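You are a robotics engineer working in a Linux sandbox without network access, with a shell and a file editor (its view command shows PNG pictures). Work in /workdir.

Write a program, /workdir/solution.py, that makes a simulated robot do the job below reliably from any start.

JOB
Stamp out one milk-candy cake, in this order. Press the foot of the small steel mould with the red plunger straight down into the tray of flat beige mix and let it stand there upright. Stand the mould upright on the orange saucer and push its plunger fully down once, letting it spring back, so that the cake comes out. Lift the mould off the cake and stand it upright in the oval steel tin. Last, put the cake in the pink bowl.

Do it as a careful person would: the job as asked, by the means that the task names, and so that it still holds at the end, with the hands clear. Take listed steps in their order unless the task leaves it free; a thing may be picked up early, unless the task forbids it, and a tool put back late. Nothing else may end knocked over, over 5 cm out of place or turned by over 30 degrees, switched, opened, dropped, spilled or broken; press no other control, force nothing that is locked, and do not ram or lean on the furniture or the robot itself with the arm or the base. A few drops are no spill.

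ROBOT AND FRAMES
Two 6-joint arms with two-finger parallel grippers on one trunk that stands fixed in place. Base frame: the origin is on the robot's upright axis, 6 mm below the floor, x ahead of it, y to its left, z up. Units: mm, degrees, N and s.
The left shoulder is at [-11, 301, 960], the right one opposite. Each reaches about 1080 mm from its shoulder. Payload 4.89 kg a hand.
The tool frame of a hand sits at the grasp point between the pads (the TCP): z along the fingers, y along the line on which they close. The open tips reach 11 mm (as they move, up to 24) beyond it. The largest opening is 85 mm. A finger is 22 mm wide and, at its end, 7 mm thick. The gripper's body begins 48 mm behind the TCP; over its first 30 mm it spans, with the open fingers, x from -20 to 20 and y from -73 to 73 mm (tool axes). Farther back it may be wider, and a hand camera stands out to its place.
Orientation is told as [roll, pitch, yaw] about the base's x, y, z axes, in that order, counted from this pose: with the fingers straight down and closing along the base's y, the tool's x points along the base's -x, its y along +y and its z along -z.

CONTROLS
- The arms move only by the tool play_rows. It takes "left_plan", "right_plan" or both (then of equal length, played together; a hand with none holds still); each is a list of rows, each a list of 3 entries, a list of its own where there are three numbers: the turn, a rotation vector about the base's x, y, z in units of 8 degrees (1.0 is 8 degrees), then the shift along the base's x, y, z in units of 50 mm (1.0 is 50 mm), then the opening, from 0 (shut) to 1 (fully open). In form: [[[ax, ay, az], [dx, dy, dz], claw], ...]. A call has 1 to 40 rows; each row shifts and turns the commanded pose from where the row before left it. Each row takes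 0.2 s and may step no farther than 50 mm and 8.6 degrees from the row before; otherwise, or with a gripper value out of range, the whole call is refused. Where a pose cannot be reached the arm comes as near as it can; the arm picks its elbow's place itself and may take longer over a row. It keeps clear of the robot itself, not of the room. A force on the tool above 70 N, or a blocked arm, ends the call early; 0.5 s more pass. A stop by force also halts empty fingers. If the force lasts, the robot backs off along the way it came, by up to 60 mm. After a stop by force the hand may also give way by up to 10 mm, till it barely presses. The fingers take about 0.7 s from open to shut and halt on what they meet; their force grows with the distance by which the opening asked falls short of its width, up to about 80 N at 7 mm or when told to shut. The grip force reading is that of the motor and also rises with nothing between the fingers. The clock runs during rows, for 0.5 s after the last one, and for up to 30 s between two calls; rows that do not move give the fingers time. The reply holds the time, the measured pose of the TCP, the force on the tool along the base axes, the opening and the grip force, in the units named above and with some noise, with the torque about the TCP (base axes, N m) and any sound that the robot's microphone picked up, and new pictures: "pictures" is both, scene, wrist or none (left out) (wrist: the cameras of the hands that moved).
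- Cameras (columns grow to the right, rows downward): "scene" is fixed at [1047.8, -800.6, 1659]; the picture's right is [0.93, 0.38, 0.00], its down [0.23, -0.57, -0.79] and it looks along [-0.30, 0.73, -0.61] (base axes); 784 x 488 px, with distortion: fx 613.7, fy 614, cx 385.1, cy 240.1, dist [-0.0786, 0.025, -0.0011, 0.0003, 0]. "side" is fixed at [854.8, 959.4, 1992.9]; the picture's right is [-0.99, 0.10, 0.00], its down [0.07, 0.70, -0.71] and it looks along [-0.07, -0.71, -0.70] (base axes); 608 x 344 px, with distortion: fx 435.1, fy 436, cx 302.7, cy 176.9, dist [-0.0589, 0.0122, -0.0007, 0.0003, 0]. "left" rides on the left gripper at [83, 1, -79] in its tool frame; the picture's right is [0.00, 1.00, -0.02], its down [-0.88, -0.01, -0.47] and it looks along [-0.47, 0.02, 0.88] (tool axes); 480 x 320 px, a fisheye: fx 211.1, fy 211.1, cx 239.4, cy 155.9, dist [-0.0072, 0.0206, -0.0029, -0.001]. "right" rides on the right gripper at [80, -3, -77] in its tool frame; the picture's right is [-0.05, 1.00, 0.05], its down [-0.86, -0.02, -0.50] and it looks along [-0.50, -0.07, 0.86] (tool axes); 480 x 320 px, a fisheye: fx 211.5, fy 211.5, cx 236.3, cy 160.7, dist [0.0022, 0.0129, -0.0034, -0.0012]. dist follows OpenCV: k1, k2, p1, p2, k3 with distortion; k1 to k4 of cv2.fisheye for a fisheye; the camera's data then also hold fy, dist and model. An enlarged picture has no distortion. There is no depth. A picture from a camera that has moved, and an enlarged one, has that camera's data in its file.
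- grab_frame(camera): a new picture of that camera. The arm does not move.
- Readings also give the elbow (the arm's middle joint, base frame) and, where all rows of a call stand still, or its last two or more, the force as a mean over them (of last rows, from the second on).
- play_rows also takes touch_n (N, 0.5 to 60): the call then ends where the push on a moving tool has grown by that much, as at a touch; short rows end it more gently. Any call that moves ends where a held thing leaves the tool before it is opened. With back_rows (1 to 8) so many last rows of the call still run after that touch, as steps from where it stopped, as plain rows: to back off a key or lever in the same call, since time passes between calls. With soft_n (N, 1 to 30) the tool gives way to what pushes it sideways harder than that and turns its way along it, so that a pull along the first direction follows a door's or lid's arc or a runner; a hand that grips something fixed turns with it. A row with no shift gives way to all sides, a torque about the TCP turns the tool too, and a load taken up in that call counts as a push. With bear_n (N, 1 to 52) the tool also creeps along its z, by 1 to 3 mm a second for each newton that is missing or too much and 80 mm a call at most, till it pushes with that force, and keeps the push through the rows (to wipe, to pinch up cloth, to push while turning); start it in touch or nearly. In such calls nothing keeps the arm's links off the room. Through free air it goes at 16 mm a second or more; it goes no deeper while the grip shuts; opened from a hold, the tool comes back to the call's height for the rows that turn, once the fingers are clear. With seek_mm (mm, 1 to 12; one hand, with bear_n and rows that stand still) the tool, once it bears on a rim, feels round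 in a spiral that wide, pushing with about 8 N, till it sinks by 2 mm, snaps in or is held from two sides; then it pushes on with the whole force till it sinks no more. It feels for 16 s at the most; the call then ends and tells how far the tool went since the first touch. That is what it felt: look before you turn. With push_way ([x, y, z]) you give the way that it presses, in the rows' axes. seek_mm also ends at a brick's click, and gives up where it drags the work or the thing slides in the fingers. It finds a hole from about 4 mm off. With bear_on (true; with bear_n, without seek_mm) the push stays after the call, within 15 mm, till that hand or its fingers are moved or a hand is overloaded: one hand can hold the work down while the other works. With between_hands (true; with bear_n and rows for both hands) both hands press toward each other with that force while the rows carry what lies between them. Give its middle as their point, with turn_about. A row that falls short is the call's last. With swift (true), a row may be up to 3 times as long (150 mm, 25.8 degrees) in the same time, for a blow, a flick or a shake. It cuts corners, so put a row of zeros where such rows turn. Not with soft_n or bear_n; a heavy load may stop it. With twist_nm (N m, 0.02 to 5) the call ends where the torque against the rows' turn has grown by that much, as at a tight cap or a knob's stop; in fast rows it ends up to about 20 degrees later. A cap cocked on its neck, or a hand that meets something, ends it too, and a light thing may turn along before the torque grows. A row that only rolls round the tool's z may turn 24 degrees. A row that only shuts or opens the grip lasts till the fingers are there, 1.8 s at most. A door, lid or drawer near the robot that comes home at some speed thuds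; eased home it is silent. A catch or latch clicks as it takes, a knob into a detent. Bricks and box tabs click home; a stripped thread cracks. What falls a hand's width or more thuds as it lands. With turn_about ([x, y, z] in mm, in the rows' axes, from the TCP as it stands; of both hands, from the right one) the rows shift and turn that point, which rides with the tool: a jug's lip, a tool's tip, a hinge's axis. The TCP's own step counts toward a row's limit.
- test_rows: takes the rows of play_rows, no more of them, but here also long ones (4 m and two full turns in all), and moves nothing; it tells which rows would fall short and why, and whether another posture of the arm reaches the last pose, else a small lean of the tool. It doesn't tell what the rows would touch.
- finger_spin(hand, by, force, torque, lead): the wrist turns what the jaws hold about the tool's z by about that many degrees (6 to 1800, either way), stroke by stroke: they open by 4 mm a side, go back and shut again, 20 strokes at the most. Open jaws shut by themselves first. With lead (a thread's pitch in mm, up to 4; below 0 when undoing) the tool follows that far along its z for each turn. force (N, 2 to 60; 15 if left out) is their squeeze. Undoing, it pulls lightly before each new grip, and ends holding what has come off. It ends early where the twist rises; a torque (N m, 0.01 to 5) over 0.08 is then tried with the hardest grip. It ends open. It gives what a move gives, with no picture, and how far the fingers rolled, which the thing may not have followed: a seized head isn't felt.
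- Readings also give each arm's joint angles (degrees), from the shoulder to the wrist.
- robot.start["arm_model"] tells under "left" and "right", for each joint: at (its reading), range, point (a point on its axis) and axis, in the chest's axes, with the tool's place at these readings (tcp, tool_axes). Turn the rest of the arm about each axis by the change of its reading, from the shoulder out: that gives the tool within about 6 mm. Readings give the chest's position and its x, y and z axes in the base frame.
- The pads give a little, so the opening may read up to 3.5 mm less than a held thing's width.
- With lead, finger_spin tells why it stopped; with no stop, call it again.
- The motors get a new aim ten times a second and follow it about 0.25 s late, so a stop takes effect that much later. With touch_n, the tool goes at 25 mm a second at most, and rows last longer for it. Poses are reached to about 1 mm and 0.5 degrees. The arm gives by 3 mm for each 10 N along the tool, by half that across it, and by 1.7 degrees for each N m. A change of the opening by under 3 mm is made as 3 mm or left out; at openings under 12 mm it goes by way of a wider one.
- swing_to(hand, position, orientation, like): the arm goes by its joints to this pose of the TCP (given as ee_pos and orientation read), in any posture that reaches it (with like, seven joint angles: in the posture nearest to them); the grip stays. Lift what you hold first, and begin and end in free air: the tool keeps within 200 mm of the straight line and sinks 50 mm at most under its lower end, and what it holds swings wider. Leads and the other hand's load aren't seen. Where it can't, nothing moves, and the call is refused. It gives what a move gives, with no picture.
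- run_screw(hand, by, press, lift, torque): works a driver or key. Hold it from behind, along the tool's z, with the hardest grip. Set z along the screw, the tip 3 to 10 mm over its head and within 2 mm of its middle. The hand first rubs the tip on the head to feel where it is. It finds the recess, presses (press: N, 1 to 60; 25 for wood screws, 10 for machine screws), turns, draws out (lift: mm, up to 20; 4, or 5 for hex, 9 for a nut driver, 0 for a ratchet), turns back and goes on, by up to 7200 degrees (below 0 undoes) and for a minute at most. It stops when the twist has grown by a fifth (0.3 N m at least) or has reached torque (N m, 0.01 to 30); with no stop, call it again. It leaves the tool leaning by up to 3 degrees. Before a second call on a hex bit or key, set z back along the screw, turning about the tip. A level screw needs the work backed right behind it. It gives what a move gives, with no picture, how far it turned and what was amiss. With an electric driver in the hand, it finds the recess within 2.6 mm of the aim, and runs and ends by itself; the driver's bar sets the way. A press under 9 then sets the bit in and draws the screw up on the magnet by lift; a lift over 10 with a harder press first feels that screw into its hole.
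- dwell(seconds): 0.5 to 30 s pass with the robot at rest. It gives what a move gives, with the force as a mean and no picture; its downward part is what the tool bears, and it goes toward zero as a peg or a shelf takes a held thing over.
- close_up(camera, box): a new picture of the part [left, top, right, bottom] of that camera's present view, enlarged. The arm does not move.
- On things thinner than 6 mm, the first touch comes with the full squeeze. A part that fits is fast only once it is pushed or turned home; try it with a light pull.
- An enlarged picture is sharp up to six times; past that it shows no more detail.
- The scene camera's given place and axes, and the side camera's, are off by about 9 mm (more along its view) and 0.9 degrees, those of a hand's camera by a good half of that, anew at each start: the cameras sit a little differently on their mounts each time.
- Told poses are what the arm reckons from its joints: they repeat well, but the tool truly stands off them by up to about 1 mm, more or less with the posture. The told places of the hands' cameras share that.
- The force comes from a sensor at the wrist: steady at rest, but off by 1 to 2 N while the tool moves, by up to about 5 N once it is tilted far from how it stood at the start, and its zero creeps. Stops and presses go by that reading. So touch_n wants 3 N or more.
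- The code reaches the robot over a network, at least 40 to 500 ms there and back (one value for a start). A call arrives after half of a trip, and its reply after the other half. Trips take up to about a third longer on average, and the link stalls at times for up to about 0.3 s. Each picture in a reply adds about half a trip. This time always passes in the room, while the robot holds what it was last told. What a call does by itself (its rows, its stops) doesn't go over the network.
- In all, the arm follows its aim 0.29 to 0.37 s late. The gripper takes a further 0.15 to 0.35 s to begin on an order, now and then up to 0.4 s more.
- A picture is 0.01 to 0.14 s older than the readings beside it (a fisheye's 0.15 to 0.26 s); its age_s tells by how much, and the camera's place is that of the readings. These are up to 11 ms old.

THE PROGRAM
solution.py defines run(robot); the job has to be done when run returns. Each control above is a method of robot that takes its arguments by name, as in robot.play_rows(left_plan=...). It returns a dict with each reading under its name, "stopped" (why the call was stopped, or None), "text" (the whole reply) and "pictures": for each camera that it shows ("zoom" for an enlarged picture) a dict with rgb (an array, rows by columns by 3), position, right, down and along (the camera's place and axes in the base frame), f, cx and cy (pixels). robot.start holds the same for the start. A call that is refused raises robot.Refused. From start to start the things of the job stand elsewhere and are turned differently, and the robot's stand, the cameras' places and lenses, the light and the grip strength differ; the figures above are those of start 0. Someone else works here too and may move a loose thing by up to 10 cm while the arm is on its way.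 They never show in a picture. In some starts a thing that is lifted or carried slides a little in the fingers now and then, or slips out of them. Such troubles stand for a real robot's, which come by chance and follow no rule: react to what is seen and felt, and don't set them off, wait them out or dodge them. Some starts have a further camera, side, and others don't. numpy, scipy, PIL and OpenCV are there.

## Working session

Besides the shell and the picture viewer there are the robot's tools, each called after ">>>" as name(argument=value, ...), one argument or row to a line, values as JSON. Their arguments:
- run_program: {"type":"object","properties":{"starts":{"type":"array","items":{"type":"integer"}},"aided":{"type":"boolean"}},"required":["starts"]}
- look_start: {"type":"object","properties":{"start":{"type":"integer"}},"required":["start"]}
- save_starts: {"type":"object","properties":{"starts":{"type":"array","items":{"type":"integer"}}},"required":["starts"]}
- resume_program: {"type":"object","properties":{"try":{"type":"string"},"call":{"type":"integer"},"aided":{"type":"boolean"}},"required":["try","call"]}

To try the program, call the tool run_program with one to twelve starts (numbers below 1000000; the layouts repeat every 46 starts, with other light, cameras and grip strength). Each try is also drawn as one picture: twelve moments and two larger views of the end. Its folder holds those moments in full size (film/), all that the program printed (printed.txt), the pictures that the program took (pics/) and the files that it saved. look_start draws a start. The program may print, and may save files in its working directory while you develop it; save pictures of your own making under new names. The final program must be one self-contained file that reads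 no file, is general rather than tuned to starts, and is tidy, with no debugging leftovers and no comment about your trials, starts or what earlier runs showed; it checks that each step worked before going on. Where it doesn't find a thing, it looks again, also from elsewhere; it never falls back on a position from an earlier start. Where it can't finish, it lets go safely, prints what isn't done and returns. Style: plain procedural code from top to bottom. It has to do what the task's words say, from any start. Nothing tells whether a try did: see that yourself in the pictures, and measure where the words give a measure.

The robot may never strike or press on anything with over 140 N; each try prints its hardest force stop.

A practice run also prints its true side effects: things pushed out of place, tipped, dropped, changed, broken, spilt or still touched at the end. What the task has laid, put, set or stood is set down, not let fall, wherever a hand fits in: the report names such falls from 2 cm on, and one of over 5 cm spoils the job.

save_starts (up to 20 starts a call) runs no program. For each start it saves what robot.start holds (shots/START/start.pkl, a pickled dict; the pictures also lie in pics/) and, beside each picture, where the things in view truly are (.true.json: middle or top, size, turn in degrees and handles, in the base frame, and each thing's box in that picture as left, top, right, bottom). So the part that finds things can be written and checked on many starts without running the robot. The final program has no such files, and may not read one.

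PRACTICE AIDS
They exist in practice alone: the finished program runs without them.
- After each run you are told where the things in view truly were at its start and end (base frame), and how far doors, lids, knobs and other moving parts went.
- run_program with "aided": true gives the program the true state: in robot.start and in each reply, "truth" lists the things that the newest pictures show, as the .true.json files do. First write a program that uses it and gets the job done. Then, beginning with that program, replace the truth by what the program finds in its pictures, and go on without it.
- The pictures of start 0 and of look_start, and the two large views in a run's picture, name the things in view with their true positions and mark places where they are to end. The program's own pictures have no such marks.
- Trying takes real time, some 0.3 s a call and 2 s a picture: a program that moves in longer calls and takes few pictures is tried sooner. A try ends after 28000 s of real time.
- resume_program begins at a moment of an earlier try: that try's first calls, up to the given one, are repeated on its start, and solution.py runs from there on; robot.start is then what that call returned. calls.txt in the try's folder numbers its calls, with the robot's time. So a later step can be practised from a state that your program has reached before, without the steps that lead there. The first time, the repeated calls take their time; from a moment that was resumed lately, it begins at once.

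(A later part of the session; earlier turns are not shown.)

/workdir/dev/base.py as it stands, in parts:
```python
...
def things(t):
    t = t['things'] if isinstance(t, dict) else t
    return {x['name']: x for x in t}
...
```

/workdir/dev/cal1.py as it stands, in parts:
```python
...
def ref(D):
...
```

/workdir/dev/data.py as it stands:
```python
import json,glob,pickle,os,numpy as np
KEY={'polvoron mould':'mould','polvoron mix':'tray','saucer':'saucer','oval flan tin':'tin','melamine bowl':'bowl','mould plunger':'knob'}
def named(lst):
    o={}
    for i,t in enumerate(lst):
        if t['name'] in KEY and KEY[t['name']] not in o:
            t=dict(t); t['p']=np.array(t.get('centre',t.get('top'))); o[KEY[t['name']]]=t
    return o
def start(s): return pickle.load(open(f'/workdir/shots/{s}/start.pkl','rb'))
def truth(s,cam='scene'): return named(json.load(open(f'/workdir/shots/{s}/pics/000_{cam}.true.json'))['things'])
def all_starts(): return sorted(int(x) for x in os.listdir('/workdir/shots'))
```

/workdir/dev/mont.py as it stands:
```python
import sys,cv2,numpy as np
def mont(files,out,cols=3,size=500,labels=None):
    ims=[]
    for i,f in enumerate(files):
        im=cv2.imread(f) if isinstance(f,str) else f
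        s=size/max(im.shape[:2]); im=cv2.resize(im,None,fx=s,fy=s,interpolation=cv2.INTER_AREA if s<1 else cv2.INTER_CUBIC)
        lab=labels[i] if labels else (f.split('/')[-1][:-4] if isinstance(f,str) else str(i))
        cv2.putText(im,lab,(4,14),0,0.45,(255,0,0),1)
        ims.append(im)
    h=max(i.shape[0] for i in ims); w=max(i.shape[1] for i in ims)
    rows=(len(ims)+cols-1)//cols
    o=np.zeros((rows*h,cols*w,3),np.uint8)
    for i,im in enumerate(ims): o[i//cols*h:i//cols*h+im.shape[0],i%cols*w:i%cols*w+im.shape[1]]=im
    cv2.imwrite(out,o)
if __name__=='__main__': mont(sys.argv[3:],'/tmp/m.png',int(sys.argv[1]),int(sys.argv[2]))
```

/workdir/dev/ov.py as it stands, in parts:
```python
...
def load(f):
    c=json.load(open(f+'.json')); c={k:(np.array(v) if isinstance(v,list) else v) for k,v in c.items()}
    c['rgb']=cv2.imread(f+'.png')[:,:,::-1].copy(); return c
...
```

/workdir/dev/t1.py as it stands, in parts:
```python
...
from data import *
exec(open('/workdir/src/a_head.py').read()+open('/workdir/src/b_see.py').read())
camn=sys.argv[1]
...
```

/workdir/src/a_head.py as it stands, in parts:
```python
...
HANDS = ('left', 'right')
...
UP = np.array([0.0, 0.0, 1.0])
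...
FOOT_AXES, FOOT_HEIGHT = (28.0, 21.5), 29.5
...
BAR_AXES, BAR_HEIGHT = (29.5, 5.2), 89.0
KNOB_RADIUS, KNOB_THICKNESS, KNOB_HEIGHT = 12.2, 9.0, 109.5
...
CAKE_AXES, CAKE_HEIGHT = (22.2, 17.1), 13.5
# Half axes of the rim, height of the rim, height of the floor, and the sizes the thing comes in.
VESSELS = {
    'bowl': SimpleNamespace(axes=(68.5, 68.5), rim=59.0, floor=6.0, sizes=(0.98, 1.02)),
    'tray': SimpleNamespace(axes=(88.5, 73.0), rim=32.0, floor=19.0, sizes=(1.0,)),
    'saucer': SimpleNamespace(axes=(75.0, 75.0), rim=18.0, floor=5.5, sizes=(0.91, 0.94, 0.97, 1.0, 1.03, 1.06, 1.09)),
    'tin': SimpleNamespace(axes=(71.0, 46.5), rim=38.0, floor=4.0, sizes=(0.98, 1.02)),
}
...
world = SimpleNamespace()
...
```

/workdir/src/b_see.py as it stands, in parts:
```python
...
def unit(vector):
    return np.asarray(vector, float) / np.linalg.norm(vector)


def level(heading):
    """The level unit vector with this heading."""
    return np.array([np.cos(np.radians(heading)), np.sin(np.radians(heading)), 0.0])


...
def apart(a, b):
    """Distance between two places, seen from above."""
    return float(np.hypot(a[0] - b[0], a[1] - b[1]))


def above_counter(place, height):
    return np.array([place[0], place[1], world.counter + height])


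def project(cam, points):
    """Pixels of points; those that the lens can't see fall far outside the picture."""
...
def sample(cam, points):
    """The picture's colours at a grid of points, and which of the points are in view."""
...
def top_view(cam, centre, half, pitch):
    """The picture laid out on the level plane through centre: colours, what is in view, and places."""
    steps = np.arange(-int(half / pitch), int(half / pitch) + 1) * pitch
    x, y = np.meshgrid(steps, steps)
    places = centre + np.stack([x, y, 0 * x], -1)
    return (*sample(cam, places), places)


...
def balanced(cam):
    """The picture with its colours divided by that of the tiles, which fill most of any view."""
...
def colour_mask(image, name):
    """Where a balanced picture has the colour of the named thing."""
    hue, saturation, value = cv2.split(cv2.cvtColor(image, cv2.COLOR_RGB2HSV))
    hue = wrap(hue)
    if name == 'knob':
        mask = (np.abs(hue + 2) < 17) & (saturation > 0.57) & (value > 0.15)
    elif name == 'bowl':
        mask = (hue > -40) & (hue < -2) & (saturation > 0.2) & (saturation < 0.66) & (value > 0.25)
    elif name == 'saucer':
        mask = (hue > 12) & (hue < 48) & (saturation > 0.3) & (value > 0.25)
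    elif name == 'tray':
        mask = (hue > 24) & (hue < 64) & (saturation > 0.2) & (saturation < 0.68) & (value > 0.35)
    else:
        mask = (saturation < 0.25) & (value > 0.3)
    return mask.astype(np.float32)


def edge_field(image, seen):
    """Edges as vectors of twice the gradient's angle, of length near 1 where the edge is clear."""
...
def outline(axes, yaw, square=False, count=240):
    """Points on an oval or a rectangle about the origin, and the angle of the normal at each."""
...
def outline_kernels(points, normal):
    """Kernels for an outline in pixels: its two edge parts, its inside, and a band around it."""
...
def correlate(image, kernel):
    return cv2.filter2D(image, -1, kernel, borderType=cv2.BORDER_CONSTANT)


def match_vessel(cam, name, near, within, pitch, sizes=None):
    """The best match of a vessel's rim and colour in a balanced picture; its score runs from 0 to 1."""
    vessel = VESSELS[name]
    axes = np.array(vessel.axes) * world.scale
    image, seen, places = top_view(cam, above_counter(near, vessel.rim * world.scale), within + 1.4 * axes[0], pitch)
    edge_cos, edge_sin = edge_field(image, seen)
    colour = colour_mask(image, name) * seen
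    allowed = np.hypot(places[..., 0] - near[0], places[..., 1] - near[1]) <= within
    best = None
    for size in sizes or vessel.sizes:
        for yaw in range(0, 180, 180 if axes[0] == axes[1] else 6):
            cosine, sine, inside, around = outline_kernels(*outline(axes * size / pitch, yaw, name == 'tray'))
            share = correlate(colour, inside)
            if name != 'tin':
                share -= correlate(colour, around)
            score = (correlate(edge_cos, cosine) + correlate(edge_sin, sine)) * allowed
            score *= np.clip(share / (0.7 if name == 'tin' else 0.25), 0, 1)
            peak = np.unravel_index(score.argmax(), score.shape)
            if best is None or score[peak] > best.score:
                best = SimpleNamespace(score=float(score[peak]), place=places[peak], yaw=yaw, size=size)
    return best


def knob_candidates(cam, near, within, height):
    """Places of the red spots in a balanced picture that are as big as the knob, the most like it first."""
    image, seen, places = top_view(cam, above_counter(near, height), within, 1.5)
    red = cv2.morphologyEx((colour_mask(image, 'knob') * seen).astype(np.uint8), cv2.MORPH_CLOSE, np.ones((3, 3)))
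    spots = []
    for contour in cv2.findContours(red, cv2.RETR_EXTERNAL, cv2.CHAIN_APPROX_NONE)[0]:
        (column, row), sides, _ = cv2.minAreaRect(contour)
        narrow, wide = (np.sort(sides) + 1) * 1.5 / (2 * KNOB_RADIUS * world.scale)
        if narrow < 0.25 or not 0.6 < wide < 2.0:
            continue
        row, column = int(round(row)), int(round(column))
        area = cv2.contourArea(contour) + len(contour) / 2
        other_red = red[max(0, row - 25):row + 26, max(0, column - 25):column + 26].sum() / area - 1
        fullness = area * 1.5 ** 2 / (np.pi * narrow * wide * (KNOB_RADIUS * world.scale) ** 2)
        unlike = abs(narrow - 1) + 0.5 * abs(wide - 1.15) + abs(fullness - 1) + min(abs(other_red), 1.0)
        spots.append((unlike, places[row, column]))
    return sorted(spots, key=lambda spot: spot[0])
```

View /tmp/m.png

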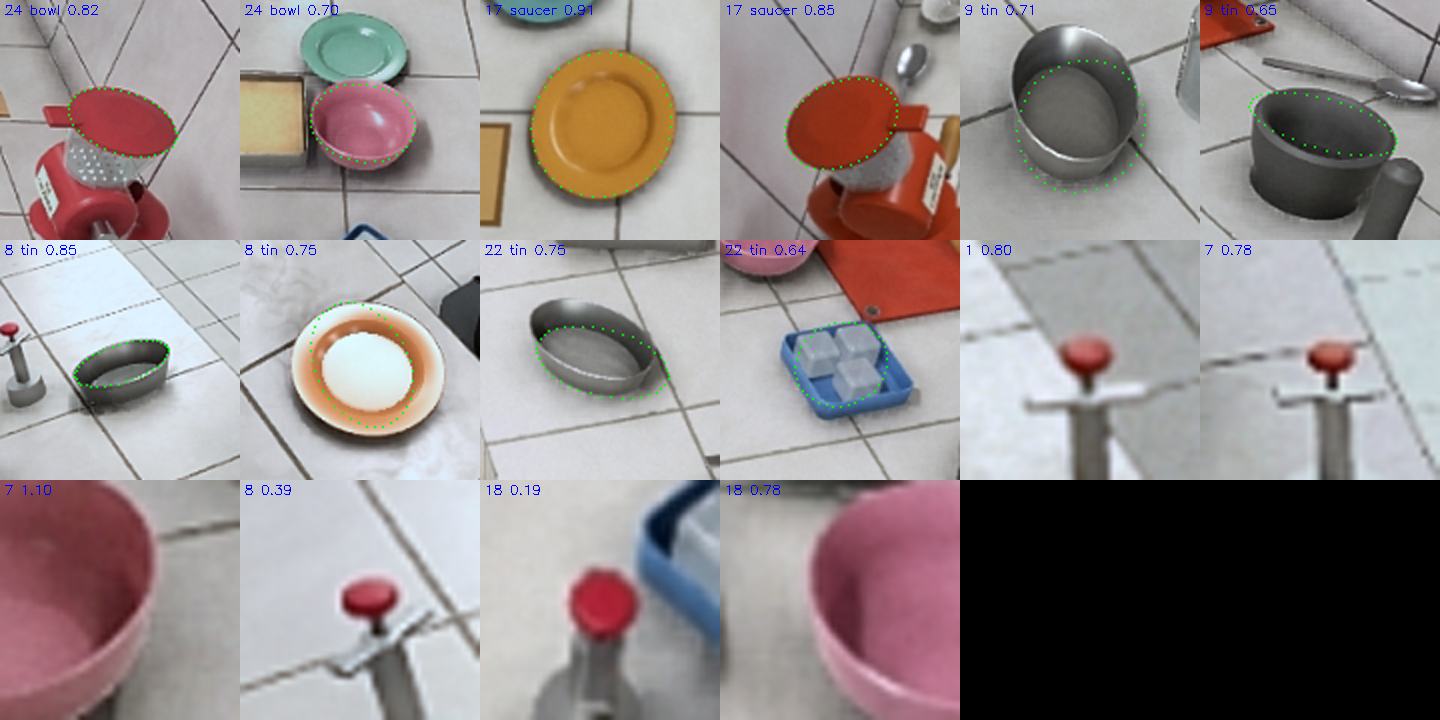

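```bash
cd /workdir; python3 - <<'E'
import re
p='src/b_see.py'; s=open(p).read()
s=s.replace("(hue > -40) & (hue < -2) & (saturation > 0.2) & (saturation < 0.66)","(hue > -40) & (hue < -2) & (saturation > 0.2) & (saturation < 0.56)")
s=s.replace("(hue > 12) & (hue < 48)","(hue > 16) & (hue < 48)")
s=s.replace("""    if name == 'knob':
        mask = (np.abs(hue + 2) < 17) & (saturation > 0.57) & (value > 0.15)
""","""    if name == 'knob':
        mask = (hue > -20) & (hue < 12) & (saturation > 0.57) & (value > 0.15)
    elif name == 'reddish':
        mask = (hue > -30) & (hue < 14) & (saturation > 0.36) & (value > 0.15)
""")
s=s.replace("""    else:
        mask = (saturation < 0.25) & (value > 0.3)
""","""    elif name == 'tin':
        mask = (saturation < 0.25) & (value > 0.3)
    else:
        mask = (saturation > 0.3) & (value > 0.4)
""")
s=s[:s.index("def match_vessel")]
s+='''def match_vessel(cam, name, near, within, pitch, sizes=None):
    """The best match of a vessel's outline and colour in a balanced picture; its score runs from 0 to 1."""
    vessel = VESSELS[name]
    axes = np.array(vessel.axes) * world.scale
    half = within + 1.4 * axes[0]
    image, seen, places = top_view(cam, above_counter(near, vessel.rim * world.scale), half, pitch)
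    rim_edges = edge_field(image, seen)
    colour = colour_mask(image, name) * seen
    visible = (seen & (image.max(2) > 0.22)).astype(np.float32)
    allowed = (apart(places, near) <= within) & in_working_range(places)
    for other, thing in world.things.items():
        allowed &= (other == name) | (apart(places, thing.place) > 70)
    if name == 'tin':
        bottom_edges = edge_field(*top_view(cam, above_counter(near, 2.0), half, pitch)[:2])
        any_colour = colour_mask(image, 'any')
    best = None
    for size in sizes or vessel.sizes:
        for yaw in range(0, 180, 180 if axes[0] == axes[1] else 6):
            *kernels, inside, around = outline_kernels(*outline(axes * size / pitch, yaw, name == 'tray'))
            score = sum(map(correlate, rim_edges, kernels))
            share = correlate(colour, inside) / np.maximum(correlate(visible, inside), 0.5)
            if name == 'tin':
                kernels = outline_kernels(*outline(np.array(TIN_BOTTOM_AXES) * world.scale * size / pitch, yaw))
                score = 0.6 * score + 0.4 * sum(map(correlate, bottom_edges, kernels))
                score *= np.clip(share / 0.6, 0, 1) * np.clip(1.1 - 2 * correlate(any_colour, inside), 0, 1)
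            else:
                score *= np.clip((share - correlate(colour, around)) / 0.25, 0, 1)
            score *= allowed
            peak = np.unravel_index(score.argmax(), score.shape)
            if best is None or score[peak] > best.score:
                best = SimpleNamespace(score=float(score[peak]), place=places[peak], yaw=yaw, size=size)
    return best


def knob_candidates(cam, near, within, height):
    """Places of the red spots in a balanced picture that are as big as the knob, the most like it first."""
    pitch = 1.5
    image, seen, places = top_view(cam, above_counter(near, height), within, pitch)
    reddish = colour_mask(image, 'reddish') * seen
    radius = KNOB_RADIUS * world.scale / pitch
    spots = []
    for mask in (colour_mask(image, 'knob') * seen, reddish):
        mask = cv2.morphologyEx(mask.astype(np.uint8), cv2.MORPH_CLOSE, np.ones((3, 3)))
        for contour in cv2.findContours(mask, cv2.RETR_EXTERNAL, cv2.CHAIN_APPROX_NONE)[0]:
            narrow, wide = (np.sort(cv2.minAreaRect(contour)[1]) + 1) / (2 * radius)
            column, row = contour[:, 0].mean(0).round().astype(int)
            if narrow < 0.25 or not 0.6 < wide < 2.0 or not in_working_range(places[row, column]):
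                continue
            area = cv2.contourArea(contour) + len(contour) / 2
            red_nearby = reddish[max(0, row - 20):row + 21, max(0, column - 20):column + 21].sum() / area - 1
            fullness = area / (np.pi * narrow * wide * radius ** 2)
            unlike = abs(narrow - 1) + 0.5 * abs(wide - 1.15) + abs(fullness - 1) + min(abs(red_nearby) / 2, 0.8)
            spots.append((unlike, places[row, column]))
    distinct = []
    for unlike, place in sorted(spots, key=lambda spot: spot[0]):
        if unlike < 1.3 and all(apart(place, other) > 20 for other in distinct):
            distinct.append(place)
    return distinct


def edge_along(image, starts, directions, span):
    """How many pixels from each start, along its direction, the colour changes most steeply."""
    steps = np.arange(-span, span + 0.1, 0.25)
    pixels = (starts[:, None] + steps[:, None] * directions[:, None]).astype(np.float32)
    profiles = cv2.remap(cv2.GaussianBlur(image, (0, 0), 1.0), pixels, None, cv2.INTER_CUBIC)
    slope = np.linalg.norm(np.gradient(profiles, axis=1), axis=2)
    weight = np.maximum(slope - 0.7 * slope.max(1, keepdims=True), 1e-9)
    return weight @ steps / weight.sum(1)


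def knob_outline(cam, guess):
    """The knob's middle and outline on the plane through guess that faces the camera, or None."""
    pitch, half = 0.25, 35.0
    sight = unit(guess - cam['position'])
    across = unit(np.cross(cam['down'], sight))
    plane = np.array([across, np.cross(sight, across)])
    steps = np.arange(-half, half, pitch)
    image, seen = sample(cam, guess + np.stack(np.meshgrid(steps, steps), -1) @ plane)
    for colour in ('knob', 'reddish'):
        mask = cv2.morphologyEx((colour_mask(image, colour) * seen).astype(np.uint8), cv2.MORPH_OPEN, np.ones((3, 3)))
        contours = cv2.findContours(mask, cv2.RETR_EXTERNAL, cv2.CHAIN_APPROX_NONE)[0]
        for contour in sorted(contours, key=cv2.contourArea, reverse=True)[:3]:
            hull = cv2.convexHull(contour)
            filled = cv2.fillPoly(np.zeros_like(mask), [hull], 1)
            grown = cv2.dilate(filled, np.ones((9, 9))) > 0
            whole = seen[grown].all() and grown.sum() == grown[1:-1, 1:-1].sum()
            wide = max(cv2.minAreaRect(hull)[1]) * pitch / (2 * KNOB_RADIUS * world.scale)
            if whole and 0.5 < wide < 1.8 and cv2.contourArea(contour) > 0.85 * cv2.contourArea(hull):
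                rim = cv2.findContours(filled, cv2.RETR_EXTERNAL, cv2.CHAIN_APPROX_NONE)[0][0][:, 0].astype(float)
                outward = rim - rim.mean(0)
                outward /= np.linalg.norm(outward, axis=1, keepdims=True)
                rim += outward * edge_along(image, rim, outward, 4)[:, None]
                middle, sides, _ = cv2.fitEllipse(rim.astype(np.float32))
                return guess + (np.array(middle) * pitch - half) @ plane, np.sort(sides) * pitch / 2
    return None


def outline_score(cam, centre, shapes, pitch):
    """How well the picture's edges follow each of the level outlines about centre."""
    half = max(np.abs(points).max() for points, _ in shapes) + 6
    image, seen, _ = top_view(cam, centre, half, pitch)
    edge_cos, edge_sin = edge_field(image, seen)
    scores = []
    for points, normal in shapes:
        pixels = points[:, 1::-1].T / pitch + len(image) // 2
        scores.append(np.mean(map_coordinates(edge_cos, pixels, order=1) * np.cos(2 * normal)
                              + map_coordinates(edge_sin, pixels, order=1) * np.sin(2 * normal)))
    return np.array(scores)


def mould_yaw(cam, foot):
    """The heading of the cross bar of a mould that stands at foot, and how well it matches."""
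    scale = world.scale
    yaws = np.arange(0.0, 180.0)
    along = np.linspace(15, BAR_AXES[0] - 1, 14)
    along, across = (grid.ravel() for grid in np.meshgrid(np.r_[-along, along], np.array([-1, -0.8, 0.8, 1]) * BAR_AXES[1]))
    bars = [((np.outer(along, level(yaw)) + np.outer(across, level(yaw + 90))) * scale, np.radians(yaw + 90)) for yaw in yaws]
    feet = [outline(np.array(FOOT_AXES) * scale, yaw) for yaw in yaws]
    score = (0.6 * outline_score(cam, foot + UP * BAR_HEIGHT * scale, bars, 0.5)
             + 0.4 * outline_score(cam, foot + UP * FOOT_HEIGHT * scale, feet, 0.8))
    return float(yaws[score.argmax()]), float(score.max())


def finger_tip(opening):
    """How far the finger tips reach beyond the TCP at this opening."""
    return np.sqrt(57.5 ** 2 - (opening / 2 - 5.6) ** 2) - 33.0


def pad_outline(opening, side):
    """Points of a pad's outline as the hand's camera sees it, each with its tangent and outward way (tool axes)."""
    tip, face = finger_tip(opening) + PT, side * (opening / 2 + PF)
    edges = [((-11.0, face, z), (0, 0, 1), (0, -side, 0)) for z in np.linspace(tip - 35, tip - 6, 14)]
    edges += [((x, face, tip), (1, 0, 0), (0, -side, 0)) for x in np.linspace(-6, 6, 10)]
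    edges += [((PX, face + side * y, tip - 1.0), (0, 1, 0), (1, 0, 0)) for y in np.linspace(1, 6, 10)]
    edges += [((-11.0, face + side * y, tip - PL), (0, 1, 0), (0, 0, -1)) for y in np.linspace(0.8, 2.5, 5)]
    return np.array(edges, float).transpose(1, 0, 2)


def shifted_camera(cam, axes, error):
    """The camera's data corrected by a shift and a small turn, both given in the tool's axes."""
    turn = Rotation.from_rotvec(axes @ error[3:], degrees=True)
    return dict(cam, position=cam['position'] + axes @ error[:3],
                **{way: turn.apply(cam[way]) for way in ('right', 'down', 'along')})


def camera_error(cam, tcp, axes, opening):
    """The error of a hand camera's told place, from where its picture shows the pads; None if they aren't clear."""
    tone = cv2.GaussianBlur(np.log(cam['rgb'].mean(2) + 0.1), (0, 0), 1.0)
    shifts = np.stack(np.meshgrid(*2 * [np.arange(-80.0, 81.0)]), -1).reshape(-1, 1, 2)
    points, normals, found = [], [], []
    for side in (-1, 1):
        place, tangent, outward = pad_outline(opening, side) @ axes.T
        pixel = project(cam, tcp + place)
        normal = (project(cam, tcp + place + tangent) - pixel) @ [[0, 1], [-1, 0]]
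        normal *= np.sum(normal * (project(cam, tcp + place + outward) - pixel), 1, keepdims=True)
        normal /= np.linalg.norm(normal, axis=1, keepdims=True)
        outer, inner = (cv2.remap(tone, (pixel + shifts + step * normal).astype(np.float32), None, cv2.INTER_LINEAR,
                                  borderMode=cv2.BORDER_REPLICATE) for step in (2.0, -2.0))
        pixel = pixel + shifts[np.minimum(outer - inner, 1.0).sum(1).argmax()]
        points.append(tcp + place)
        normals.append(normal)
        found.append(pixel + normal * edge_along(cam['rgb'], pixel, normal, 5)[:, None])
    points, normals, found = map(np.concatenate, (points, normals, found))

    def misses(error):
        off = np.sum((project(shifted_camera(cam, axes, error), points) - found) * normals, 1)
        return np.r_[off / 0.7, error[:3] / 2.0, error[3:] / 0.2]

    fit = least_squares(misses, np.zeros(6), loss='huber', f_scale=2.0)
    return fit.x if np.mean(np.abs(fit.fun[:-6]) < 2.5) > 0.75 else None

'''
s=s.replace("""    return float(np.hypot(a[0] - b[0], a[1] - b[1]))
""","""    return np.hypot(a[..., 0] - b[..., 0], a[..., 1] - b[..., 1])


def in_working_range(places):
    return np.minimum(*(apart(places, world.base[hand]) for hand in HANDS)) < 1150
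""")
open(p,'w').write(s)
p='src/a_head.py'; s=open(p).read()
s=s.replace("# Half axes of the rim,","TIN_BOTTOM_AXES = (60.0, 38.0)\n# Half axes of the rim,")
open(p,'w').write(s)
E
cat > dev/t3.py <<'E'
import sys,time; sys.path.insert(0,'/workdir/dev')
import cal1
from data import *
from mont import mont
exec(open('/workdir/src/a_head.py').read()+open('/workdir/src/b_see.py').read())
np.set_printoptions(suppress=True,linewidth=200,precision=2)
PT,PF,PX,PL=map(float,sys.argv[1:5])
import io,contextlib
for s in (1,7,29):
    D=pickle.load(open(f'runs/008_start{s}/cal.pkl','rb'))
    with contextlib.redirect_stdout(io.StringIO()): x=cal1.ref(D)
    print(s,'ref',x[:6])
    T=truth(s); world.scale=(T['tin']['size'][0]/144+T['bowl']['size'][0]/139.4+T['tray']['size'][0]/126.8)/3
    for d in D:
        if d['tag']=='pad':
            c=balanced(d['pic']); p,R=d['pose']; e=camera_error(c,p,R,d['w'])
            o=''
            if d['hand']=='right' and e is not None:
                for z in (15,120):
                    q=p+R@[-0.8*(z-15),0,z]; o+=str((project(shifted_camera(c,R,e),q)-project(shifted_camera(c,R,x[:6]),q))/c['f']*np.linalg.norm(q-c['position']))
            print('   ',d['hand'],d['w'],e,o)
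    o=[]
    for d in D:
        if d['tag']=='knob':
            c=shifted_camera(balanced(d['pic']),d['pose'][1],x[:6]); K=d['knob']+x[6:]; r=knob_outline(c,K)
            o.append(None if r is None else f"{np.degrees(np.arccos(unit(c['position']-K)[2])):.0f}:{r[1]/world.scale}")
    print(o)
E
python3 dev/t3.py 0 0 10.2 37.5
```

```text
1 ref [ 0.66  2.6  -3.46 -0.24  0.11  0.48]
    left 85.3 [-9.45 -4.44 -2.22  0.17  2.71 -0.27] 
    left 39.4 [-11.8   -4.15  -2.7    0.2    3.59  -0.16] 
    right 85.3 None 
    right 40.5 None 
['16:[12.23 12.41]', '8:[12.28 12.34]', '15:[12.31 12.45]', '22:[12.2  12.37]', '20:[12.22 12.36]', '9:[12.31 12.34]', '23:[11.97 12.44]', '45:[10.44 12.59]', '44:[10.48 12.5 ]']
7 ref [-3.47 -1.64  0.11  0.01 -0.15 -0.55]
    left 85.2 [ 2.31 -0.39 -1.46  0.09 -0.06  0.  ] 
    left 40.4 [ 2.23  1.7  -2.17 -0.12 -0.13  1.44] 
    right 85.2 [-6.18 -1.21 -3.37  0.07  2.28 -0.33] [-0.1   0.78][0.04 6.85]
    right 40.4 [-5.92 -1.05 -2.99  0.12  1.88 -0.26] [-0.05  0.36][0.35 5.43]
['17:[12.17 12.38]', '9:[12.34 12.4 ]', '14:[12.27 12.48]', '20:[12.19 12.49]', '21:[12.19 12.36]', '8:[12.39 12.42]', '25:[11.96 12.46]', '46:[10.34 12.53]', '46:[10.3  12.61]']
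29 ref [-1.19  1.17 -4.49 -0.18  0.32  0.17]
    left 85.2 [ 7.3   6.78 -0.95 -0.46 -3.44 -0.11] 
    left 40.4 None 
    right 85.2 None 
    right 39.6 [-0.39  1.34 -0.02 -0.06 -1.06  0.05] [-0.12  0.65][-0.11 -2.9 ]
['15:[12.19 12.35]', '8:[12.33 12.34]', '15:[12.22 12.42]', '21:[12.09 12.37]', '21:[12.07 12.35]', '9:[12.3  12.36]', '23:[12.01 12.33]', '45:[10.41 12.48]', '45:[10.4  12.43]']
```

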